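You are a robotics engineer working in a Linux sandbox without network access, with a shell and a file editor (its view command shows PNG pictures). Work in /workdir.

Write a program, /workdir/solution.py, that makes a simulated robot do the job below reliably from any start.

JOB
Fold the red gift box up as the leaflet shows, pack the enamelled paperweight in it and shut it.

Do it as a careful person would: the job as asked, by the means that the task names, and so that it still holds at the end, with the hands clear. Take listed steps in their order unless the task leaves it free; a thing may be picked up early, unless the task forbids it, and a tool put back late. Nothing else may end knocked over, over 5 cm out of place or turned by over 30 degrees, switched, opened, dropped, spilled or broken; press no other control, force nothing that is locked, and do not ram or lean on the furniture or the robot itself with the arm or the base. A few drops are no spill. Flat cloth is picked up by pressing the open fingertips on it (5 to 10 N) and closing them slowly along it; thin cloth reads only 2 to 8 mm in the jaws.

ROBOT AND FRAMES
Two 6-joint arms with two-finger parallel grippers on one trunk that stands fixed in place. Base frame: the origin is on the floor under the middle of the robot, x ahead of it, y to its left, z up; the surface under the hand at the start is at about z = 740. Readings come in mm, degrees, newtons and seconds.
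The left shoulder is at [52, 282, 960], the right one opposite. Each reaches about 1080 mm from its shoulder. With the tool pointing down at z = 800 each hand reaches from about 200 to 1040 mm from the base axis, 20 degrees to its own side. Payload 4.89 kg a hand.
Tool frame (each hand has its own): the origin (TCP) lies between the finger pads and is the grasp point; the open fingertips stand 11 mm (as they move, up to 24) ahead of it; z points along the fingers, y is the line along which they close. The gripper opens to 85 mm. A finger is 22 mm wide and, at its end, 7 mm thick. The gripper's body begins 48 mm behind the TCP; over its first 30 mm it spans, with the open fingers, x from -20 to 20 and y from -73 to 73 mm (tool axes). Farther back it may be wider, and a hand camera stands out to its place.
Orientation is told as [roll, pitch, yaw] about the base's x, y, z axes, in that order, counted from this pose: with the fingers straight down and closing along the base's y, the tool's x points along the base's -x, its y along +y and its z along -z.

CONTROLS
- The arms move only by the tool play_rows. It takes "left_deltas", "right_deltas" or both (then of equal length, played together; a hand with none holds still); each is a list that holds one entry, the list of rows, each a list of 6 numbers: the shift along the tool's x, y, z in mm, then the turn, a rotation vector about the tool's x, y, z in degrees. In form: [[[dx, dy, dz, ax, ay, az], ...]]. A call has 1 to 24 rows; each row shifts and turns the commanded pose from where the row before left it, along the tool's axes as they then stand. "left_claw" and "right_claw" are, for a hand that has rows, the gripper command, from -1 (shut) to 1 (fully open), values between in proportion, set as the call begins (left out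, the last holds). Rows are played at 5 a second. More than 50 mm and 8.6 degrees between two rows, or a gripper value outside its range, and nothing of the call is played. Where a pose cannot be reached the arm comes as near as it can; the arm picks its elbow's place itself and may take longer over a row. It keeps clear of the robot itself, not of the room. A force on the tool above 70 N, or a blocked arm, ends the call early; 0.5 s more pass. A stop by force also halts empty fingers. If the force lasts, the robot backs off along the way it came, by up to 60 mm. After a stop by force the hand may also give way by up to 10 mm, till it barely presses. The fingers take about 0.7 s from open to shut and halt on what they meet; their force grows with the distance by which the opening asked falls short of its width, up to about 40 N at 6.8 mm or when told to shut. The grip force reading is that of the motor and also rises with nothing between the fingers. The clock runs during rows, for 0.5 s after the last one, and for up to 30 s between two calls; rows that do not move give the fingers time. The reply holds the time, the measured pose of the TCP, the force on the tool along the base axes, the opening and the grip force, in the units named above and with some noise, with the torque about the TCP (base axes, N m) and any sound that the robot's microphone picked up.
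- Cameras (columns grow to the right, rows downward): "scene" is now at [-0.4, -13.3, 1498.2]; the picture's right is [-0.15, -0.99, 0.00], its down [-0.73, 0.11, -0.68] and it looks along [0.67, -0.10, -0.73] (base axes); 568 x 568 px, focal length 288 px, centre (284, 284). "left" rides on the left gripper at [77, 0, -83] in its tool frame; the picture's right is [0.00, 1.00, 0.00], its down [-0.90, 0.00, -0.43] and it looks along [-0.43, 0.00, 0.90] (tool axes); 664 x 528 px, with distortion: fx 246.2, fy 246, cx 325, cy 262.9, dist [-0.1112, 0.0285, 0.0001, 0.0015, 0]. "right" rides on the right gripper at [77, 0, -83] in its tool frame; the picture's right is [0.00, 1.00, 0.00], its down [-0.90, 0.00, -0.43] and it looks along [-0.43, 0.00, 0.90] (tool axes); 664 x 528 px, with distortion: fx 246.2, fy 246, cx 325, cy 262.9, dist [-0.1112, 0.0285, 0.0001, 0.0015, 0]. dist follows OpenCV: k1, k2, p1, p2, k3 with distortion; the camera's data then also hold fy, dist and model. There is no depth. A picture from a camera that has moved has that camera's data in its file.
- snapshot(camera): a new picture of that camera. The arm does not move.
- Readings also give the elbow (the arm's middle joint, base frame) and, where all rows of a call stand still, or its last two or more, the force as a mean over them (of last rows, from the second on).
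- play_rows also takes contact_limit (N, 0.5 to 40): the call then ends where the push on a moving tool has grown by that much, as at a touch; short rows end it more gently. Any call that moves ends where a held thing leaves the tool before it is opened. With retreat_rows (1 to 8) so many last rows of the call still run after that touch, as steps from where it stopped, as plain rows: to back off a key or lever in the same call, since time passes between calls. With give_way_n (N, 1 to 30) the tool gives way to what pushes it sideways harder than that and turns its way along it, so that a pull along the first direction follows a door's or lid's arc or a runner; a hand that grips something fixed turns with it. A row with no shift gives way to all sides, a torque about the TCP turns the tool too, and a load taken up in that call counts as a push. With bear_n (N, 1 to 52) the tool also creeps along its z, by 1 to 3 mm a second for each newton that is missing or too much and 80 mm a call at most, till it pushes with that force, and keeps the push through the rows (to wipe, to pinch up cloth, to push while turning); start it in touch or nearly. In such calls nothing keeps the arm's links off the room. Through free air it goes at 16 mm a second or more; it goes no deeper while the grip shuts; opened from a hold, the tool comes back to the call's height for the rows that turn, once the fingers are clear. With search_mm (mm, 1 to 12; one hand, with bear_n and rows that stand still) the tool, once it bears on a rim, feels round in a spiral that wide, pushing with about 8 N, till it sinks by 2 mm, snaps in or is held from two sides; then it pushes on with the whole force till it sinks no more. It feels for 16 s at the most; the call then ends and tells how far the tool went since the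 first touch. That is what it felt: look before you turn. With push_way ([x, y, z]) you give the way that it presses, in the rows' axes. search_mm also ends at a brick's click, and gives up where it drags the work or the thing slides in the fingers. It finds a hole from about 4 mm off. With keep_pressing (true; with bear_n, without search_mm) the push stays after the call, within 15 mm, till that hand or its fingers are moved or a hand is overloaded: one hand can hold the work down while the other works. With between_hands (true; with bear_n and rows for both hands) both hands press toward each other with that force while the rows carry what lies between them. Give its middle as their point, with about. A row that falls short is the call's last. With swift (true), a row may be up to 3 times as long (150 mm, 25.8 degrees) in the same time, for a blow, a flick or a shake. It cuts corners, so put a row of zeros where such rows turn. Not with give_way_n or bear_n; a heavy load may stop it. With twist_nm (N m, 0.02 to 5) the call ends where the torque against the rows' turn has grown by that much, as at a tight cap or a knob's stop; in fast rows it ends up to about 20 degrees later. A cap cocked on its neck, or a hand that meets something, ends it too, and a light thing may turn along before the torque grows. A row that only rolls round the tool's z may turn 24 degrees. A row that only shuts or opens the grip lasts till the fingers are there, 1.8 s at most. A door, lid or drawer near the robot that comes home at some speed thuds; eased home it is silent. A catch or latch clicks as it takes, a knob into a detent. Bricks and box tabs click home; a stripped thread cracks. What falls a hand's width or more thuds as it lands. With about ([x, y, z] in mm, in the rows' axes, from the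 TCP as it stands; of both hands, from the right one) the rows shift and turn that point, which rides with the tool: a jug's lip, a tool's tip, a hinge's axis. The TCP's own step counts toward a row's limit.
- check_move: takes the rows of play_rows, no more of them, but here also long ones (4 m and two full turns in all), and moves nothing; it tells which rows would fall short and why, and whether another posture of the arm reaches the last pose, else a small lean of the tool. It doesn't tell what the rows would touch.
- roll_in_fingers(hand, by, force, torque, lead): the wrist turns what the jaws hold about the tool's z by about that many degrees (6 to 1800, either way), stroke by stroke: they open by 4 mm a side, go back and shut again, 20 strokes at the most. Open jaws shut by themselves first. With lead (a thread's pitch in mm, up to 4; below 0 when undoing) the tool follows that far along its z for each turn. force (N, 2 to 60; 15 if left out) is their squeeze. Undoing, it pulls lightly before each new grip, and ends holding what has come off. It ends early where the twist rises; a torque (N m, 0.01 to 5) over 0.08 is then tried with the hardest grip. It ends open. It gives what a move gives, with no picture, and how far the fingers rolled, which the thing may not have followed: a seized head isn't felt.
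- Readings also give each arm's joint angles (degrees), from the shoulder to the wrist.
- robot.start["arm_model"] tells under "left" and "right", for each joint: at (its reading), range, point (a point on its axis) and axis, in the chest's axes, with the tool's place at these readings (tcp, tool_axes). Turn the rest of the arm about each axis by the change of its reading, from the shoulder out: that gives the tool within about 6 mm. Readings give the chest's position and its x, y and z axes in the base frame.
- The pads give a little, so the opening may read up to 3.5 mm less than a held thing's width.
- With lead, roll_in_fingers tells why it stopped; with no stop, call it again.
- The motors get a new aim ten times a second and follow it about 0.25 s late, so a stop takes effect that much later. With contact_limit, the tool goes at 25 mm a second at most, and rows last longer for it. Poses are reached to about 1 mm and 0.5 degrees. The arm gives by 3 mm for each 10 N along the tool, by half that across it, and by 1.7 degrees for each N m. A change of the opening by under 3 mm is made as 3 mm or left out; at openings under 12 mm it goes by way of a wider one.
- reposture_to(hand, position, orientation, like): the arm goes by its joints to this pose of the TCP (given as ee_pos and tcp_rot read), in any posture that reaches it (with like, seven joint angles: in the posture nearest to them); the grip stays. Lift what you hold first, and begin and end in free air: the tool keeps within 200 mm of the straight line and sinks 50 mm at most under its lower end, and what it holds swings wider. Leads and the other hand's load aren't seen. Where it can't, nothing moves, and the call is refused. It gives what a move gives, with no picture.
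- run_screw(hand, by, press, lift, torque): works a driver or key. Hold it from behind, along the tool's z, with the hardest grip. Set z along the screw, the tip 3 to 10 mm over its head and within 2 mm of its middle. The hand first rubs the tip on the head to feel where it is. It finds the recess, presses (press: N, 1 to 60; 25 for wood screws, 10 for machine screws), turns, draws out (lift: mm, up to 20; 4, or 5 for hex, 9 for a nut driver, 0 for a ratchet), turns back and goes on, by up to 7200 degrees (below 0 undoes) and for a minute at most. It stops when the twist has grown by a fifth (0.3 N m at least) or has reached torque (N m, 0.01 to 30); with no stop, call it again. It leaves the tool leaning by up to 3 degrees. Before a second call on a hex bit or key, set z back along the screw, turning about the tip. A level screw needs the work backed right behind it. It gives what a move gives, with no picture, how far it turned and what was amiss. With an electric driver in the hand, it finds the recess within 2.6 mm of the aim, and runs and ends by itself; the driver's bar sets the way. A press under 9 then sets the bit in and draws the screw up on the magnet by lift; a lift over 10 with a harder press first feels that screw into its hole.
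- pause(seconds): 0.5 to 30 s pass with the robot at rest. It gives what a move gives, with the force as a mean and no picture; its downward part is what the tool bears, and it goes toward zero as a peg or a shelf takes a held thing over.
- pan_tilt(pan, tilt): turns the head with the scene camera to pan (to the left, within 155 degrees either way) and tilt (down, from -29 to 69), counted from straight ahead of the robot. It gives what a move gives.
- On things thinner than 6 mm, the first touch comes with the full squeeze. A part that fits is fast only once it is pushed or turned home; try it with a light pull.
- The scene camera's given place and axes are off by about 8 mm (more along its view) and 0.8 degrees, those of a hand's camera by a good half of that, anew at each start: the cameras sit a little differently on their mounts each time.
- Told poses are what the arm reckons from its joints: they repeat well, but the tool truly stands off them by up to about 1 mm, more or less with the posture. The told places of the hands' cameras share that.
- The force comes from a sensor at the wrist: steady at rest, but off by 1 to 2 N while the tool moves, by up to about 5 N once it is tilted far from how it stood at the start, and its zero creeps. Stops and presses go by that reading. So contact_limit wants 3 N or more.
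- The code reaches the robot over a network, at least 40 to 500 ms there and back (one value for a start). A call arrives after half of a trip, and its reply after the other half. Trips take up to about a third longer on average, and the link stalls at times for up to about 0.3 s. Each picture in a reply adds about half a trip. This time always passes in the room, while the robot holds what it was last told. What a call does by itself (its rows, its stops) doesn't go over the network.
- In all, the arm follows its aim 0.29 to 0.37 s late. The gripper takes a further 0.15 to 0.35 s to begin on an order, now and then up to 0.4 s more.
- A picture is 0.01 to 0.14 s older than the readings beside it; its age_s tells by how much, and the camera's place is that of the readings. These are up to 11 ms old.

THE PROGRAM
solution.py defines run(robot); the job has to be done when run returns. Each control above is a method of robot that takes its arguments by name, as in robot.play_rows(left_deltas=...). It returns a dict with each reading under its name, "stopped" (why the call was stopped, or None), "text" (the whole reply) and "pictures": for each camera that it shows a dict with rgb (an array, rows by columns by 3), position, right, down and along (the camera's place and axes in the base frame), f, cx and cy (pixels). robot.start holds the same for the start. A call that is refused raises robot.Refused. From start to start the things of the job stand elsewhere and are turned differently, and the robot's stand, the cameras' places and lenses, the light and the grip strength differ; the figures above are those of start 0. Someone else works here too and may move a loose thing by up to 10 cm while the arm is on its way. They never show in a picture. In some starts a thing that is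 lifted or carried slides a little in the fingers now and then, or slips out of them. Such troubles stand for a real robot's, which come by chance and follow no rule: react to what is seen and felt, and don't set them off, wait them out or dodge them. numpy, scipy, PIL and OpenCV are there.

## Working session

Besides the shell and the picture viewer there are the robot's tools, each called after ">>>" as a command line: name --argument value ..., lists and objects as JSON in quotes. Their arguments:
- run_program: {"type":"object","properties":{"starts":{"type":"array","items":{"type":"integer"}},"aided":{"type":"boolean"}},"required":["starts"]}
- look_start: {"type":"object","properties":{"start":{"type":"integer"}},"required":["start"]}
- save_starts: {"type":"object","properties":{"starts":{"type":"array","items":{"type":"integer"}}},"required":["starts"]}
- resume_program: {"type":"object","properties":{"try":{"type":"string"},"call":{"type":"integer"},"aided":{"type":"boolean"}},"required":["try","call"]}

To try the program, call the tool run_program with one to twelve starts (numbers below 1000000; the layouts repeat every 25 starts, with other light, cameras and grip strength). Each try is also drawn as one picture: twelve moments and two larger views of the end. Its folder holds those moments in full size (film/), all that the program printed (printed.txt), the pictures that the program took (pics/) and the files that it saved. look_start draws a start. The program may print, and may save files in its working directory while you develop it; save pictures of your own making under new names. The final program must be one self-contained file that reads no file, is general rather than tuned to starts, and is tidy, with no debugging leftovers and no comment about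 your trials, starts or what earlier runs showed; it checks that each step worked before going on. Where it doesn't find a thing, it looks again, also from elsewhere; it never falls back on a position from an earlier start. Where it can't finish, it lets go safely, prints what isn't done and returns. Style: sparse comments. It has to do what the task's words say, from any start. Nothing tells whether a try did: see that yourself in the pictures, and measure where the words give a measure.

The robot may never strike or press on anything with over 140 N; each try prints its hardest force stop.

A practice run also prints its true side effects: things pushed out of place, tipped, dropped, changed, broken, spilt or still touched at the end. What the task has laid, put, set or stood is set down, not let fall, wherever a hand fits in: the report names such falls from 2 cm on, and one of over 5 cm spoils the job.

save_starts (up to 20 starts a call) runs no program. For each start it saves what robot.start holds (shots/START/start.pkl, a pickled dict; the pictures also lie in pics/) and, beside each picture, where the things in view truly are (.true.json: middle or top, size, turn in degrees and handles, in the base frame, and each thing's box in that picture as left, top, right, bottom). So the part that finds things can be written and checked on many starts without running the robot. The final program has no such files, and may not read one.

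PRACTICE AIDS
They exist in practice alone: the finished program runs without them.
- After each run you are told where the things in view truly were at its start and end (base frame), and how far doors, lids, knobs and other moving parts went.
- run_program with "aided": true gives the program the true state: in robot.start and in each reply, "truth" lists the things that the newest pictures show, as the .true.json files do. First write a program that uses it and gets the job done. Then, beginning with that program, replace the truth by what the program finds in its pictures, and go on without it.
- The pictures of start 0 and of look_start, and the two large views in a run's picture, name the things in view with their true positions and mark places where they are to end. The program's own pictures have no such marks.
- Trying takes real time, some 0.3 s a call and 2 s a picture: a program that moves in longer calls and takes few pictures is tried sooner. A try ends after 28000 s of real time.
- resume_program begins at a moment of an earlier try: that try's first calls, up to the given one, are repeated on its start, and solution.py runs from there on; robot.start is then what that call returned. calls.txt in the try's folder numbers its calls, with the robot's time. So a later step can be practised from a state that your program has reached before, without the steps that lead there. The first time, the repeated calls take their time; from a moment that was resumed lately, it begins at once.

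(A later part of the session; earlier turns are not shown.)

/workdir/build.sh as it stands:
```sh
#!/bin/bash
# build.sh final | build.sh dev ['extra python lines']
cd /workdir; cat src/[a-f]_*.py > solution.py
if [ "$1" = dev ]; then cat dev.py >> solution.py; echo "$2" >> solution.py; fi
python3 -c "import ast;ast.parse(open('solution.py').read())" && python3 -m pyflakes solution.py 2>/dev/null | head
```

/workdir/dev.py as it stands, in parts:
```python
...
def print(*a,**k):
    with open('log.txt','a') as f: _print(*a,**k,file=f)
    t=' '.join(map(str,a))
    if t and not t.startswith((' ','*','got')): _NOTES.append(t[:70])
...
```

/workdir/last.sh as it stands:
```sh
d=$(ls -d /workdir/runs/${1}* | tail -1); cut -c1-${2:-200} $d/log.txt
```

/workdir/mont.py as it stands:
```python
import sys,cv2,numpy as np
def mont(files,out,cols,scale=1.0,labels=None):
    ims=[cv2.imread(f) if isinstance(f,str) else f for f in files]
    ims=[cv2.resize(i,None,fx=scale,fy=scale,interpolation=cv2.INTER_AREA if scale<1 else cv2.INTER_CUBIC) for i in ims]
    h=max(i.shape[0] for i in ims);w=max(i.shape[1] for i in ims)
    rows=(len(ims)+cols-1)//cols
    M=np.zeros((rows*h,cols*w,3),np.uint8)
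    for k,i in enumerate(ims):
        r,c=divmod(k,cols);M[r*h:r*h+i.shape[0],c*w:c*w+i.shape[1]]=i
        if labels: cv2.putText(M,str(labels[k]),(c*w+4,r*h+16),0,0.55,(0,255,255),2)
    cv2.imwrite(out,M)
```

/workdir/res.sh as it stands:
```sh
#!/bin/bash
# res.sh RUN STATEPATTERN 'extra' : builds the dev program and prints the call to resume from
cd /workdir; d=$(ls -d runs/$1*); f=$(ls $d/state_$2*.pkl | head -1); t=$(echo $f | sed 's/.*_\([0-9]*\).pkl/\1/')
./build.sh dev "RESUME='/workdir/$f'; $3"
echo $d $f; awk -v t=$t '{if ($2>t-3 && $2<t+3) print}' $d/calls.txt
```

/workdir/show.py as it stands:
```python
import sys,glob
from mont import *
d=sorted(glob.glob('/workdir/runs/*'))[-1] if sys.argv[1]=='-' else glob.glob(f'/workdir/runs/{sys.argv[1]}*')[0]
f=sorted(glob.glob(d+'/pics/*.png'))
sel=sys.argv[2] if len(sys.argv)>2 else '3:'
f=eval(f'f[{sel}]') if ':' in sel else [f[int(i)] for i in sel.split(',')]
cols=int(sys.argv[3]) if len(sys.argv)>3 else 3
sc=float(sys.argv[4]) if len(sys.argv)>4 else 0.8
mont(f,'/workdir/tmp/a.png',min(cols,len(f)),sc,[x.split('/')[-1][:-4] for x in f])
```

```bash
cd /workdir; ./last.sh 041_start7 230 | sed 's/| true.*//' ; ./last.sh 041_start12 230 | sed 's/| true.*//'
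```

```text
   calib {'scene': [-2.2, 9.1, -0.4, 0.6, 0.5, -0.3], 'left': [-1.6, 0.7, 4.7, 0.5, 0.2, 0.4], 'right': [-2.2, 1.1, 2.7, -0.4, 0.0, 0.1]} err[ 0.9 -1.3]-0.3 edge 595
* find [0.0-45] box[832. 140.]7 est  
   slide [832. 140.]7 -> [808. 120.]7 got [800. 114.]7
* side- [45.2-115] box[801. 114.]7 est s-=90 
     l24:178/0.97 d1 err[ 1.  -0.3]-0.2 ; l32:177/0.98 d11 err[ 0.8 -1.2]-0.1 ; l34:166/0.97 d1 err[ 1.6 -1.9]-0.2 ; r41:150/0.96 d0 err[ 1.3 -1.6]-0.2 ; r57:143/1.00 d1 err[ 1.  -1.5]-0.3
   carry [801. 114.]7 -> [696.  60.]-5 got [699.  59.]-5
* side+ [115.1-177] box[697.  62.]-5 est  
     l62:136/0.93 d3 err[ 2.6 -2.9]0.1 ; l69:127/0.90 d3 err[ 3.2 -3.3]0.0 ; r72:187/1.00 d4 err[ 1.3 -0.8]-0.2 ; l79:133/0.99 d1 err[ 1.  -0.7]-0.1
side+: the edge slipped off the fingertip
   survey [695.  62.] -5 err[-0.8 -1.4]-0.2
* side+ [188.8-243] box[696.  63.]-5 est s+=86 
     r98:168/0.99 d2 err[ 1.1 -0.7]-0.2 ; l105:115/0.99 d1 err[ 1.1 -0.6]0.0 ; l122:108/0.77 d1 err[ 1.  -0.8]-0.2
* front ear+ [243.3-280] box[696.  63.]-5 est s+=75 fe+=94 
     l126:154/0.92 d1 err[ 1.8 -0.5]-0.2 ; r133:89/0.82 d1 err[1.4 0.2]-0.2 ; r140:182/0.94 d1 err[ 0.7 -0. ]-0.5
* front ear- [280.2-298] box[697.  63.]-5 est s-=81 fe-=93 
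     r142:137/0.98 d1 err[ 1.8 -0.7]-0.4 ; r149:151/0.90 d1 err[ 1.6 -0.6]-0.4
* back ear+ [298.5-347] box[696.  63.]-5 est s+=86 be+=100 
     r153:176/0.99 d1 err[ 1.6 -0.5]-0.1 ; l160:91/0.71 d0 err[ 1.2 -0.5]-0.2 ; l167:213/0.99 d2 err[ 1.  -1.2]-0.1 ; l174:102/0.95 d1 err[ 1.6 -0.9]0.1
* back ear- [346.6-376] box[696.  62.]-5 est s-=92 be-=94 
     l176:145/0.97 d1 err[ 1.1 -1.8]-0.1 ; l183:171/0.99 d1 err[ 1.9 -1.4]-0.1 ; l190:128/0.97 d1 err[ 1.  -1.2]-0.2
   STOP stopped in row 4 (right hand): the held thing left the tool; the commanded pose is now the measured one
   heard: click, click [459]
* front wall [376.4-461] box[698.  65.]-5 est fw=90 
     l194:140/0.97 d1 err[ 1.4 -1. ]-0.1 ; r201:101/0.98 d2 err[2.5 0.1]-0.1 ; r233:68/0.97 d2 err[1.3 1. ]-0.3
* wing+ [461.3-513] box[697.  63.]-5 est s+=90 w+=90 
     r237:126/0.96 d3 err[-0.5 -0.5]-0.4 ; l244:72/0.96 d3 err[ 1.  -1.6]0.2 ; l261:80/0.99 d1 err[ 0.3 -1.2]-0.1
* wing- [513.4-564] box[698.  62.]-5 est s-=90 w-=92 
     r266:104/0.95 d1 err[-0.3 -1.1]-0.3 ; l273:135/1.00 d3 err[ 1.2 -2.3]-0.0 ; l289:111/1.00 d1 err[ 1.1 -2.2]-0.3
* flap [563.9-615] box[698.  62.]-5 est fl=57 
     r294:109/0.96 d2 err[-0.2 -0.6]-0.2 ; l301:94/1.00 d1 err[-0.1 -1.7]-0.3 ; l319:61/1.00 d2 err[ 1.  -1.8]0.2
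* back wall [615.3-676] box[698.  62.]-5 est bw=40 
     r324:145/0.94 d1 err[ 1.1 -0.5]-0.1 ; l331:128/0.96 d0 err[ 0.9 -0.6]0.1 ; l347:36/0.97 d2 err[ 0.9 -0.7]-0.6
   weight scene [ 806. -244.] (array([ 1. , -7.7]), -1)
   weight right [ 806. -236.] (array([ 0.8, -0.4]), -1)
   weight right [ 806. -236.] (array([ 0.8, -0.4]), -1)
   weight right [ 806. -236.] (array([ 0.8, -0.4]), 0)
* pack [676.3-723] box[698.  62.]-5 est  
     r364:28/0.76 d0 err[ 0.9 -0.3]-0.5
pack: the box is not seen where it should be
   survey [697.  58.] -5 err[-0.8 -5.3]-0.3
   weight scene [ 809. -243.] (array([ 0.8, -6.8]), 0)
   weight right [ 809. -236.] (array([0.5, 0.5]), 0)
   weight right [ 809. -236.] (array([ 0.9, -0.5]), 0)
   weight right [ 809. -236.] (array([0.5, 0.5]), 0)
   STOP stopped in row 14 (right hand): the held thing left the tool; the commanded pose is now the measured one
* pack [728.9-766] box[697.  58.]-5 est  
     r385:2/0.06 d0 err[-0.5 -4.8]-0.5
pack: the box is not seen where it should be
   survey [697.  58.] -5 err[-0.8 -5.4]0.1
   weight scene [ 770. -137.] (array([ 2.3, -7.6]), -1)
   weight right [ 770. -130.] (array([ 2. , -1.2]), 0)
   weight right [ 770. -130.] (array([ 2. , -1.2]), 0)
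   weight right [ 769. -129.] (array([ 1.4, -0.5]), 0)
* pack [772.2-803] box[697.  58.]-5 est  
     r406:4/0.11 d0 err[-0.5 -5. ]-0.1
pack: the box is not seen where it should be
   survey [697.  58.] -5 err[-0.9 -5.3]-0.1
   weight scene [ 771. -136.] (array([ 1. , -6.9]), -1)
   weight right [ 771. -129.] (array([ 0.7, -0.5]), 0)
   weight right [ 771. -129.] (array([ 0.7, -0.5]), 0)
   weight right [ 771. -129.] (array([ 0.7, -0.5]), 0)
* pack [808.8-840] box[697.  58.]-5 est  
     r426:5/0.14 d0 err[-0.5 -4.8]-0.3
pack: the box is not seen where it should be
   survey [697.  58.] -5 err[-0.8 -5.3]-0.0
   weight scene [ 771. -134.] (array([ 1.1, -6.4]), -2)
   weight right [ 772. -129.] (array([ 1.6, -0.8]), -1)
   weight right [ 772. -129.] (array([ 1.6, -0.8]), -1)
   weight right [ 772. -129.] (array([ 1.6, -0.8]), -1)
* pack [846.0-877] box[697.  58.]-5 est  
     r446:6/0.15 d0 err[-0.4 -4.9]-0.2
pack: the box is not seen where it should be
Not done: pack, shut
   calib {'scene': [-2.6, -8.7, 0.6, -0.4, 0.3, -1.6], 'left': [-0.9, -0.1, -5.0, -0.1, -0.0, -0.1], 'right': [-0.1, 6.2, 11.7, 0.2, 0.3, -0.2]} err[ 1.1 -0.5]0.5 edge 200
* find [0.0-44] box[393.   5.]17 est  
* side- [44.3-100] box[394.   5.]17 est s-=90 
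     r24:162/0.96 d1 err[ 1. -0.]0.3 ; l31:151/0.99 d1 err[ 0.6 -0.3]0.3 ; l47:135/1.00 d1 err[0.6 0.2]0.2
* side+ [99.9-163] box[394.   5.]18 est s+=87 
     r52:178/0.98 d1 err[ 0.1 -0. ]0.3 ; l59:137/0.99 d1 err[ 0.7 -0.6]0.5 ; l76:116/0.83 d0 err[ 1.1 -0.4]0.5
* front ear+ [162.7-200] box[392.   5.]17 est s+=78 fe+=96 
     l80:181/0.94 d1 err[0.5 0.1]0.3 ; r87:84/0.85 d0 err[ 0.1 -0. ]0.4 ; r94:187/0.98 d2 err[-0.3 -0.1]0.1
   STOP stopped in row 15 (left hand): the force on the tool passed its limit at 70 N (the readings are from after the
* front ear- [200.0-211] box[392.   5.]17 est s-=90 fe-=-19 
     r96:102/1.00 d1 err[-0.5  0.7]0.2
front ear-: stopped in row 15 (left hand): the force on the tool passed its limit at 70 N (the readings are from after the stop); the commanded pose is now the measured one
   survey [378.  27.] 10 err[ 1.4 -0.5]0.3
   STOP stopped in row 15 (left hand): the force on the tool passed its limit at 70 N (the readings are from after the
* front ear- [220.6-243] box[378.  28.]11 est s-=90 fe-=-19 
     l106:155/0.84 d1 err[0.3 0.2]0.2 ; r113:105/0.99 d2 err[1.4 0.8]0.7
front ear-: stopped in row 15 (left hand): the force on the tool passed its limit at 70 N (the readings are from after the stop); the commanded pose is now the measured one
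   survey [364.  48.] 3 err[ 0.7 -0.4]-0.1
   STOP stopped in row 13 (left hand): the force on the tool passed its limit at 70 N (the readings are from after the
* front ear- [253.1-276] box[364.  49.]3 est s-=90 fe-=-19 
     l123:161/0.85 d1 err[0.  0.4]0.2 ; r130:111/1.00 d2 err[1.  0.9]0.5
front ear-: stopped in row 13 (left hand): the force on the tool passed its limit at 70 N (the readings are from after the stop); the commanded pose is now the measured one
   survey [361.  65.] -1 err[ 0.9 -0.2]0.2
   STOP stopped in row 13 (left hand): the force on the tool passed its limit at 70 N (the readings are from after the
* front ear- [286.2-309] box[361.  66.]-0 est s-=90 fe-=-19 
     l140:164/0.86 d1 err[0.2 0.1]0.3 ; r147:118/0.98 d2 err[1.3 0.9]0.6
front ear-: stopped in row 13 (left hand): the force on the tool passed its limit at 70 N (the readings are from after the stop); the commanded pose is now the measured one
   survey [361.  85.] -4 err[0.8 0.2]0.1
   STOP stopped in row 14 (left hand): the force on the tool passed its limit at 70 N (the readings are from after the
* front ear- [319.1-342] box[360.  86.]-4 est s-=90 fe-=-19 
     l157:165/0.88 d1 err[0.2 0.1]0.1 ; r164:121/1.00 d1 err[0.1 0.6]0.2
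front ear-: stopped in row 14 (left hand): the force on the tool passed its limit at 70 N (the readings are from after the stop); the commanded pose is now the measured one
Not done: front ear-, back ear+, back ear-, front wall, wing+, wing-, flap, back wall, pack, shut
```

```bash
cd /workdir && ls runs/041_start12/film; python3 - <<'EOF'
import glob
from mont import mont
f=sorted(glob.glob('runs/041_start12/film/*'))
mont(f[6:10],'tmp/a.png',2,1.1,[x[-10:] for x in f[6:10]])
EOF
./last.sh 041_start9 230 | sed 's/| true.*//' | grep -v "^     [lr]" | head -32;  ./last.sh 041_start16 230 | sed 's/| true.*//' | grep -v "^     [lr]" | head -30
```

```text
00_0s.png
01_14s.png
02_36s.png
03_61s.png
04_85s.png
05_117s.png
06_140s.png
07_177s.png
08_221s.png
09_268s.png
10_302s.png
11_353s.png
   calib {'scene': [10.7, -3.9, 4.1, -0.3, -0.5, -0.2], 'left': [3.1, 3.7, 2.6, -0.5, 0.1, -0.4], 'right': [-1.6, 1.1, 2.7, 0.1, 0.3, -0.2]} err[0.9 0.3]-0.2 edge 449
* find [0.0-46] box[791. 109.]44 est  
* side- [46.1-102] box[791. 110.]44 est s-=92 
   carry [791. 110.]44 -> [616. 220.]-5 got [618. 221.]-4
* side+ [102.1-195] box[616. 222.]-5 est s+=87 
   carry [616. 222.]-5 -> [592. 240.]-5 got [594. 239.]-5
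* front ear+ [195.0-250] box[588. 243.]-7 est s+=78 fe+=99 
* front ear- [250.2-269] box[590. 243.]-6 est s-=82 fe-=98 
   carry [590. 243.]-6 -> [600. 200.]20 got [606. 202.]20
* back ear+ [269.3-350] box[606. 204.]20 est s+=87 be+=98 
* back ear- [350.1-382] box[606. 205.]20 est s-=92 be-=96 
   heard: click, click [466]
* front wall [381.5-469] box[605. 204.]20 est fw=90 
* wing+ [469.3-525] box[607. 203.]20 est s+=90 w+=92 
* wing- [525.4-582] box[608. 205.]20 est s-=90 w-=93 
* flap [582.0-637] box[609. 204.]21 est fl=58 
* back wall [636.8-699] box[609. 205.]20 est bw=44 
   weight scene [ 141. -314.] (array([-830.4, -271. ]), 33)
   STOP stopped in row 16 (left hand): the arm was blocked (arm near the other arm); the commanded pose is now the mea
* pack [699.3-716] box[609. 205.]20 est  
pack: left hand out of reach, approached as far as the arm can: row 15 (row 15: the arm would meet the other arm; short by 7.0 mm and 0.0 degrees)
   survey [611. 198.] 19 err[ 0.1 -5.8]-0.6
   weight scene [ 141. -314.] (array([-830.4, -271. ]), 33)
* pack [719.5-724] box[611. 198.]19 est  
pack: left hand out of reach, approached as far as the arm can: row 15 (row 15: the arm would meet the other arm; short by 18.0 mm and 1.0 degrees)
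   survey [611. 197.] 19 err[ 0.1 -5.9]-0.6
   weight scene [ 142. -314.] (array([-829.5, -271.2]), 33)
* pack [728.7-734] box[611. 197.]19 est  
pack: left hand out of reach, approached as far as the arm can: row 15 (row 15: the arm would meet the other arm; short by 19.0 mm and 1.0 degrees)
   survey [611. 197.] 19 err[ 0.1 -5.9]-0.7
   weight scene [ 142. -314.] (array([-829.5, -271.2]), 33)
* pack [737.9-743] box[611. 197.]19 est  
   calib {'scene': [3.8, -2.0, -18.8, 0.1, 0.3, 0.3], 'left': [2.8, 7.8, -3.6, -0.2, 0.3, 0.2], 'right': [-0.8, -0.5, 1.4, -0.3, 0.7, -0.7]} err[ 0.5 -0.3]0.7 edge 647
* find [0.0-46] box[815. 126.]57 est  
* side- [46.5-102] box[816. 128.]57 est s-=88 
   carry [816. 128.]57 -> [728. 100.]-15 got [728. 100.]-15
* side+ [102.3-190] box[727. 100.]-14 est s+=86 
   carry [727. 100.]-14 -> [728.  50.]-10 got [728.  49.]-10
* front ear+ [189.7-253] box[726.  49.]-10 est s+=78 fe+=96 
* front ear- [253.2-273] box[727.  49.]-10 est s-=81 fe-=93 
* back ear+ [272.6-324] box[721.  50.]-8 est s+=87 be+=105 
   carry [721.  50.]-8 -> [752.  10.]0 got [749.   9.]0
* back ear- [323.9-397] box[747.  10.]-0 est s-=90 be-=94 
   STOP stopped in row 4 (right hand): the held thing left the tool; the commanded pose is now the measured one
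   heard: click, click [480]
* front wall [396.8-483] box[747.   9.]0 est fw=90 
* wing+ [482.7-523] box[749.   8.]0 est s+=90 
wing+: the edge slipped off the fingertip
   survey [750.   3.] 0 err[ 2.  -6.1]0.1
* wing+ [536.3-588] box[749.   8.]0 est s+=90 w+=93 
* wing- [587.7-646] box[750.   9.]-0 est s-=90 w-=92 
* flap [645.5-699] box[750.   9.]0 est fl=60 
* back wall [699.2-766] box[751.   8.]0 est bw=42 
   weight scene [ 889. -205.] (array([ 6.9, -4.6]), 0)
   weight right [ 883. -201.] (array([ 1. , -1.4]), 1)
   weight right [ 883. -201.] (array([ 1. , -1.4]), 1)
   weight right [ 884. -202.] (array([ 1.6, -2.3]), 1)
* pack [766.5-811] box[751.   8.]0 est  
pack: the box is not seen where it should be
   survey [753.   0.] 0 err[ 1.6 -8. ]-0.1
   weight scene [ 888. -204.] (array([ 5.6, -4.5]), -2)
   weight right [ 883. -201.] (array([ 1.1, -1.4]), 0)
```

View /workdir/tmp/a.png

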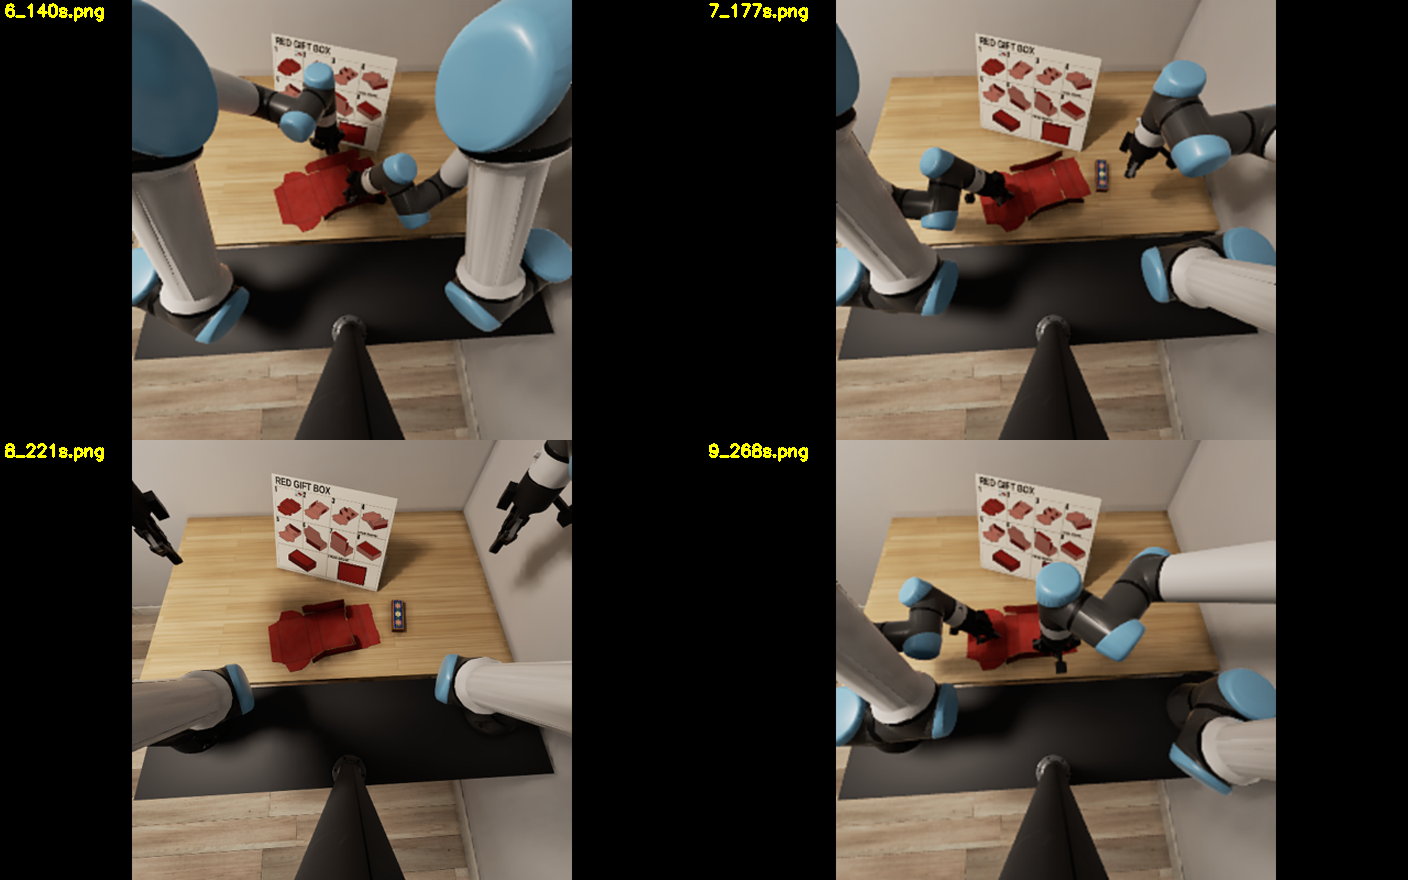

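```bash
cd /workdir && ./res.sh 041_start12 front_ear-_200 "
_mv=Arms.move
def mv(self,hand,*p,**k):
    if len(p)<10: return _mv(self,hand,*p,**k)
    for q in p:
        _mv(self,hand,q); b=_J[0].box
        _print(b.local(self.measured('right')[:3]),self.force('right')@b.axes,b.local(self.measured('left')[:3]),self.force('left')@b.axes,np.round(self.now['left_joint angles']))
        if np.linalg.norm(self.force('left')[:2])>12 or q is p[-1]:
            for c in ('scene','left','right'): self.robot.snapshot(camera=c)
            raise SystemExit
Arms.move=mv
"
```

```text
runs/041_start12 runs/041_start12/state_front_ear-_200.pkl
92 197.2 s play_rows
93 200.0 s play_rows
94 200.3 s snapshot
95 202.6 s play_rows
96 202.8 s snapshot
```

>>> resume_program --try "041_start12" --call 93 --aided true

```text
start 12: the program ran to its end; ended at 218 s after 18 calls; force stops 0; side effects: gift lid is still touched; gift left front ear is still touched; picture: runs/042_start12/film.png
truly, at the start (base frame, mm): red gift box middle [392.0, 5.0, 741.0], turned 17.0 degrees; enamelled paperweight middle [424.0, -205.0, 751.0], turned -6.0 degrees; red gift box inside top [392.0, 6.0, 743.0], turned 17.0 degrees; box leaflet middle [702.0, 27.0, 873.0], turned -109.0 degrees; red gift box right back ear middle [477.0, 113.0, 741.0], turned to 0.0 degrees (shut 90.0, open 0.0); red gift box right lid wing middle [444.0, 182.0, 741.0], turned to 0.0 degrees (shut 90.0, open 0.0); red gift box right side middle [500.0, 39.0, 741.0], turned to 0.0 degrees (shut 90.0, open 0.0); red gift box inner wall middle [430.0, -117.0, 741.0], turned to -0.0 degrees (shut 90.0, open 0.0); red gift box right front ear middle [524.0, -38.0, 741.0], turned to -0.0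 degrees (shut 90.0, open 0.0); red gift box back wall middle [369.0, 80.0, 741.0], turned to -0.0 degrees (shut 90.0, open 0.0); red gift box wall top middle [423.0, -94.0, 741.0], turned to -0.0 degrees (shut 90.0, open 0.0); red gift box lid middle [347.0, 149.0, 741.0], turned to -0.0 degrees (shut 90.0, open 0.0); red gift box lid flap middle [327.0, 215.0, 741.0], turned to 0.0 degrees (shut 90.0, open 0.0); red gift box front wall middle [416.0, -70.0, 741.0], turned to -0.0 degrees (shut 90.0, open 0.0)
truly, at the end (base frame, mm): red gift box middle [390.0, 10.0, 744.0], turned 16.0 degrees; enamelled paperweight middle [424.0, -205.0, 751.0], turned -6.0 degrees; red gift box inside top [390.0, 12.0, 746.0], turned 16.0 degrees; red gift box left front ear middle [344.0, -55.0, 766.0], turned to 94.4 degrees (shut 90.0, open 0.0); red gift box lid middle [348.0, 156.0, 741.0], turned to 0.1 degrees (shut 90.0, open 0.0); red gift box front wall middle [412.0, -65.0, 748.0], turned to -1.5 degrees (shut 90.0, open 0.0); red gift box back wall middle [369.0, 85.0, 741.0], turned to 2.8 degrees (shut 90.0, open 0.0); red gift box wall top middle [419.0, -89.0, 748.0], turned to 1.2 degrees (shut 90.0, open 0.0); red gift box left side middle [304.0, -14.0, 766.0], turned to 94.8 degrees (shut 90.0, open 0.0); red gift box inner wall middle [425.0, -112.0, 750.0], turned to 1.3 degrees (shut 90.0, open 0.0); red gift box lid flap middle [330.0, 221.0, 741.0], turned to 0.1 degrees (shut 90.0, open 0.0); red gift box left lid wing middle [249.0, 130.0, 742.0], turned to 0.6 degrees (shut 90.0, open 0.0); red gift box right lid wing middle [446.0, 186.0, 742.0], turned to 0.6 degrees (shut 90.0, open 0.0); red gift box left back ear middle [274.0, 57.0, 762.0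], turned to -20.6 degrees (shut 90.0, open 0.0); red gift box right front ear middle [469.0, -19.0, 772.0], turned to 94.4 degrees (shut 90.0, open 0.0); red gift box right back ear middle [465.0, 113.0, 761.0], turned to -13.9 degrees (shut 90.0, open 0.0)
truly, parts that move: red gift box right back ear turns from 90 (shut) to 0 (open) degrees: 0 at the start, -30.1 to 0.1 on the way, -13.9 at the end; red gift box right lid wing turns from 90 (shut) to 0 (open) degrees: 0 at the start, 0 to 0.6 on the way, 0.6 at the end; red gift box right side turns from 90 (shut) to 0 (open) degrees: 0 at the start, 0 to 147.1 on the way, 81.4 at the end; red gift box inner wall turns from 90 (shut) to 0 (open) degrees: -0 at the start, -0 to 1.4 on the way, 1.3 at the end; red gift box right front ear turns from 90 (shut) to 0 (open) degrees: -0 at the start, -30.2 to 161.9 on the way, 94.4 at the end; red gift box back wall turns from 90 (shut) to 0 (open) degrees: -0 at the start, -0.1 to 2.8 on the way, 2.8 at the end; red gift box wall top turns from 90 (shut) to 0 (open) degrees: -0 at the start, -0 to 1.3 on the way, 1.2 at the end; red gift box lid turns from 90 (shut) to 0 (open) degrees: -0 at the start, -0.1 to 0.2 on the way, 0.1 at the end
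[-131.   -74.     6.7] [-0.2 -0.   0.2] [ -0.  124.2   7.3] [-1.   1.7 38.4] [  9.  24.   0. 155. 193.  65. -61.]
[-122.2  -78.9    6.9] [ 0.2  0.2 -0.3] [ -0.  124.2   7.3] [-1.3  1.6 38.8] [  9.  24.   0. 155. 193.  65. -61.]
[-112.1  -92.7    6.4] [-0.5  0.7 -0.2] [ -0.  124.2   7.3] [-1.   1.7 38.6] [  9.  24.   0. 155. 193.  65. -61.]
[-101.2 -105.6    6.8] [-0.7  0.1 -0.4] [ -0.  124.2   7.3] [-1.1  1.6 38.6] [  9.  24.   0. 155. 193.  65. -61.]
[ -91.9 -101.7    6.5] [-0.9  0.1  0. ] [ -0.1 124.1   7.3] [-1.5  1.4 38.7] [  9.  24.   0. 155. 193.  65. -61.]
[-82.9 -95.    6.8] [-0.4 -1.   0. ] [ -0.1 124.1   7.3] [-1.3  1.8 38.7] [  9.  24.   0. 155. 193.  65. -61.]
[-76.8 -87.8   6.8] [-0.4 -1.7 -0.1] [ -0.1 124.1   7.3] [-1.5  1.6 38.7] [  9.  24.   0. 155. 193.  65. -61.]
[-72.3 -78.2   6.1] [ 0.1 -1.3  0.1] [ -0.1 124.1   7.3] [-1.4  1.6 38.6] [  9.  24.   0. 155. 193.  65. -61.]
[-53.5 -67.    6.9] [-0.4 -0.9  0.2] [ -0.1 124.1   7.3] [-1.6  1.  38.9] [  9.  24.   0. 155. 193.  65. -61.]
[-46.1 -63.2   8.1] [-10.1 -24.2   8.3] [  0.6 125.6   7.2] [ 0.7  6.6 38. ] [  9.  24.   0. 155. 192.  65. -60.]
[-49.4 -57.5   8.9] [ -8.8 -38.4  12.2] [  1.8 129.5   7.1] [ 3.3 17.8 38.6] [  8.  23.   0. 155. 192.  66. -61.]

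fw=-2 wt=1 iw=1 bw=3 s+=81 fe+=94 be+=-14 s-=95 fe-=94 be-=-21
```

```bash
cd /workdir && python3 show.py - -4: 2 1.0; ./last.sh 042 250; ./last.sh 041_start12 250 | grep "front ear+"
```

```text
* front ear- [200.0-218] box[392.   6.]17 est s-=90 fe-=-19 | true fw=-2 wt=1 iw=1 bw=3 s+=81 fe+=94 be+=-14 s-=95 fe-=94 be-=-21
     r2:101/0.99 d1 err[-0.2  1.1]0.2
* front ear+ [162.7-200] box[392.   5.]17 est s+=78 fe+=96 | true fw=-1 wt=1 iw=1 s+=81 fe+=94 be+=-14 s-=89 fe-=-21 be-=-21
```

View /workdir/tmp/a.png

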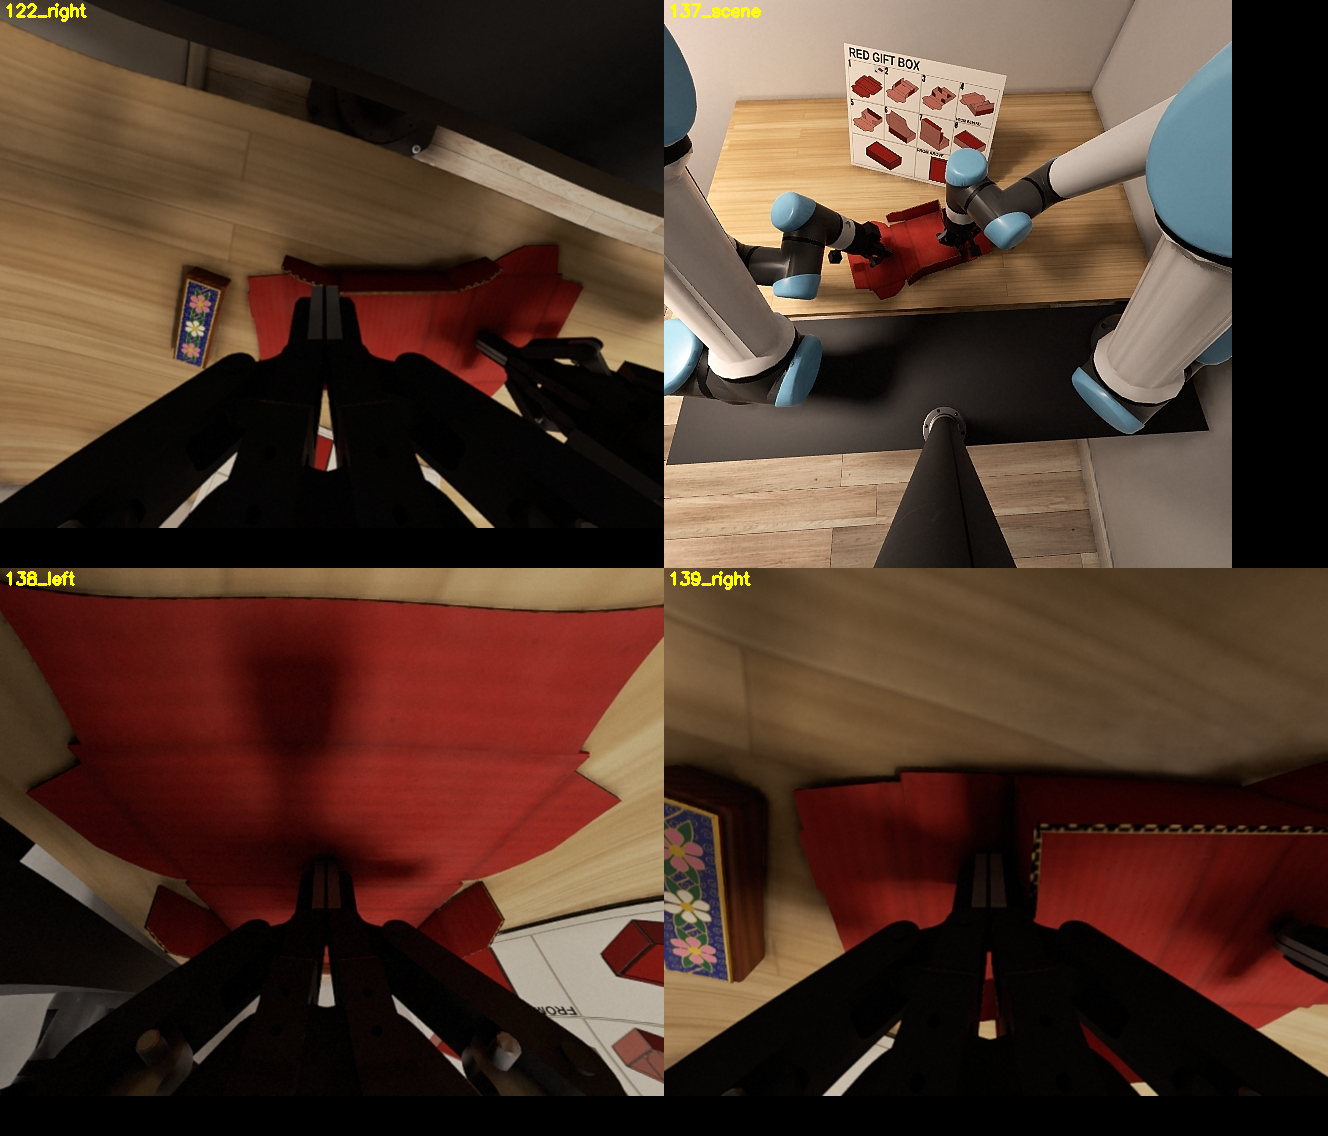

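```bash
cd /workdir && python3 - <<'EOF'
import glob,cv2
from mont import mont
f=[x for x in sorted(glob.glob('runs/041_start9/pics/*scene.png'))]
print(f)
mont([f[0],f[3]],'tmp/a.png',2,1.3)
EOF
```

```text
['runs/041_start9/pics/000_scene.png', 'runs/041_start9/pics/004_scene.png', 'runs/041_start9/pics/005_scene.png', 'runs/041_start9/pics/385_scene.png', 'runs/041_start9/pics/388_scene.png', 'runs/041_start9/pics/389_scene.png', 'runs/041_start9/pics/392_scene.png', 'runs/041_start9/pics/393_scene.png', 'runs/041_start9/pics/396_scene.png', 'runs/041_start9/pics/397_scene.png', 'runs/041_start9/pics/400_scene.png', 'runs/041_start9/pics/401_scene.png']
```

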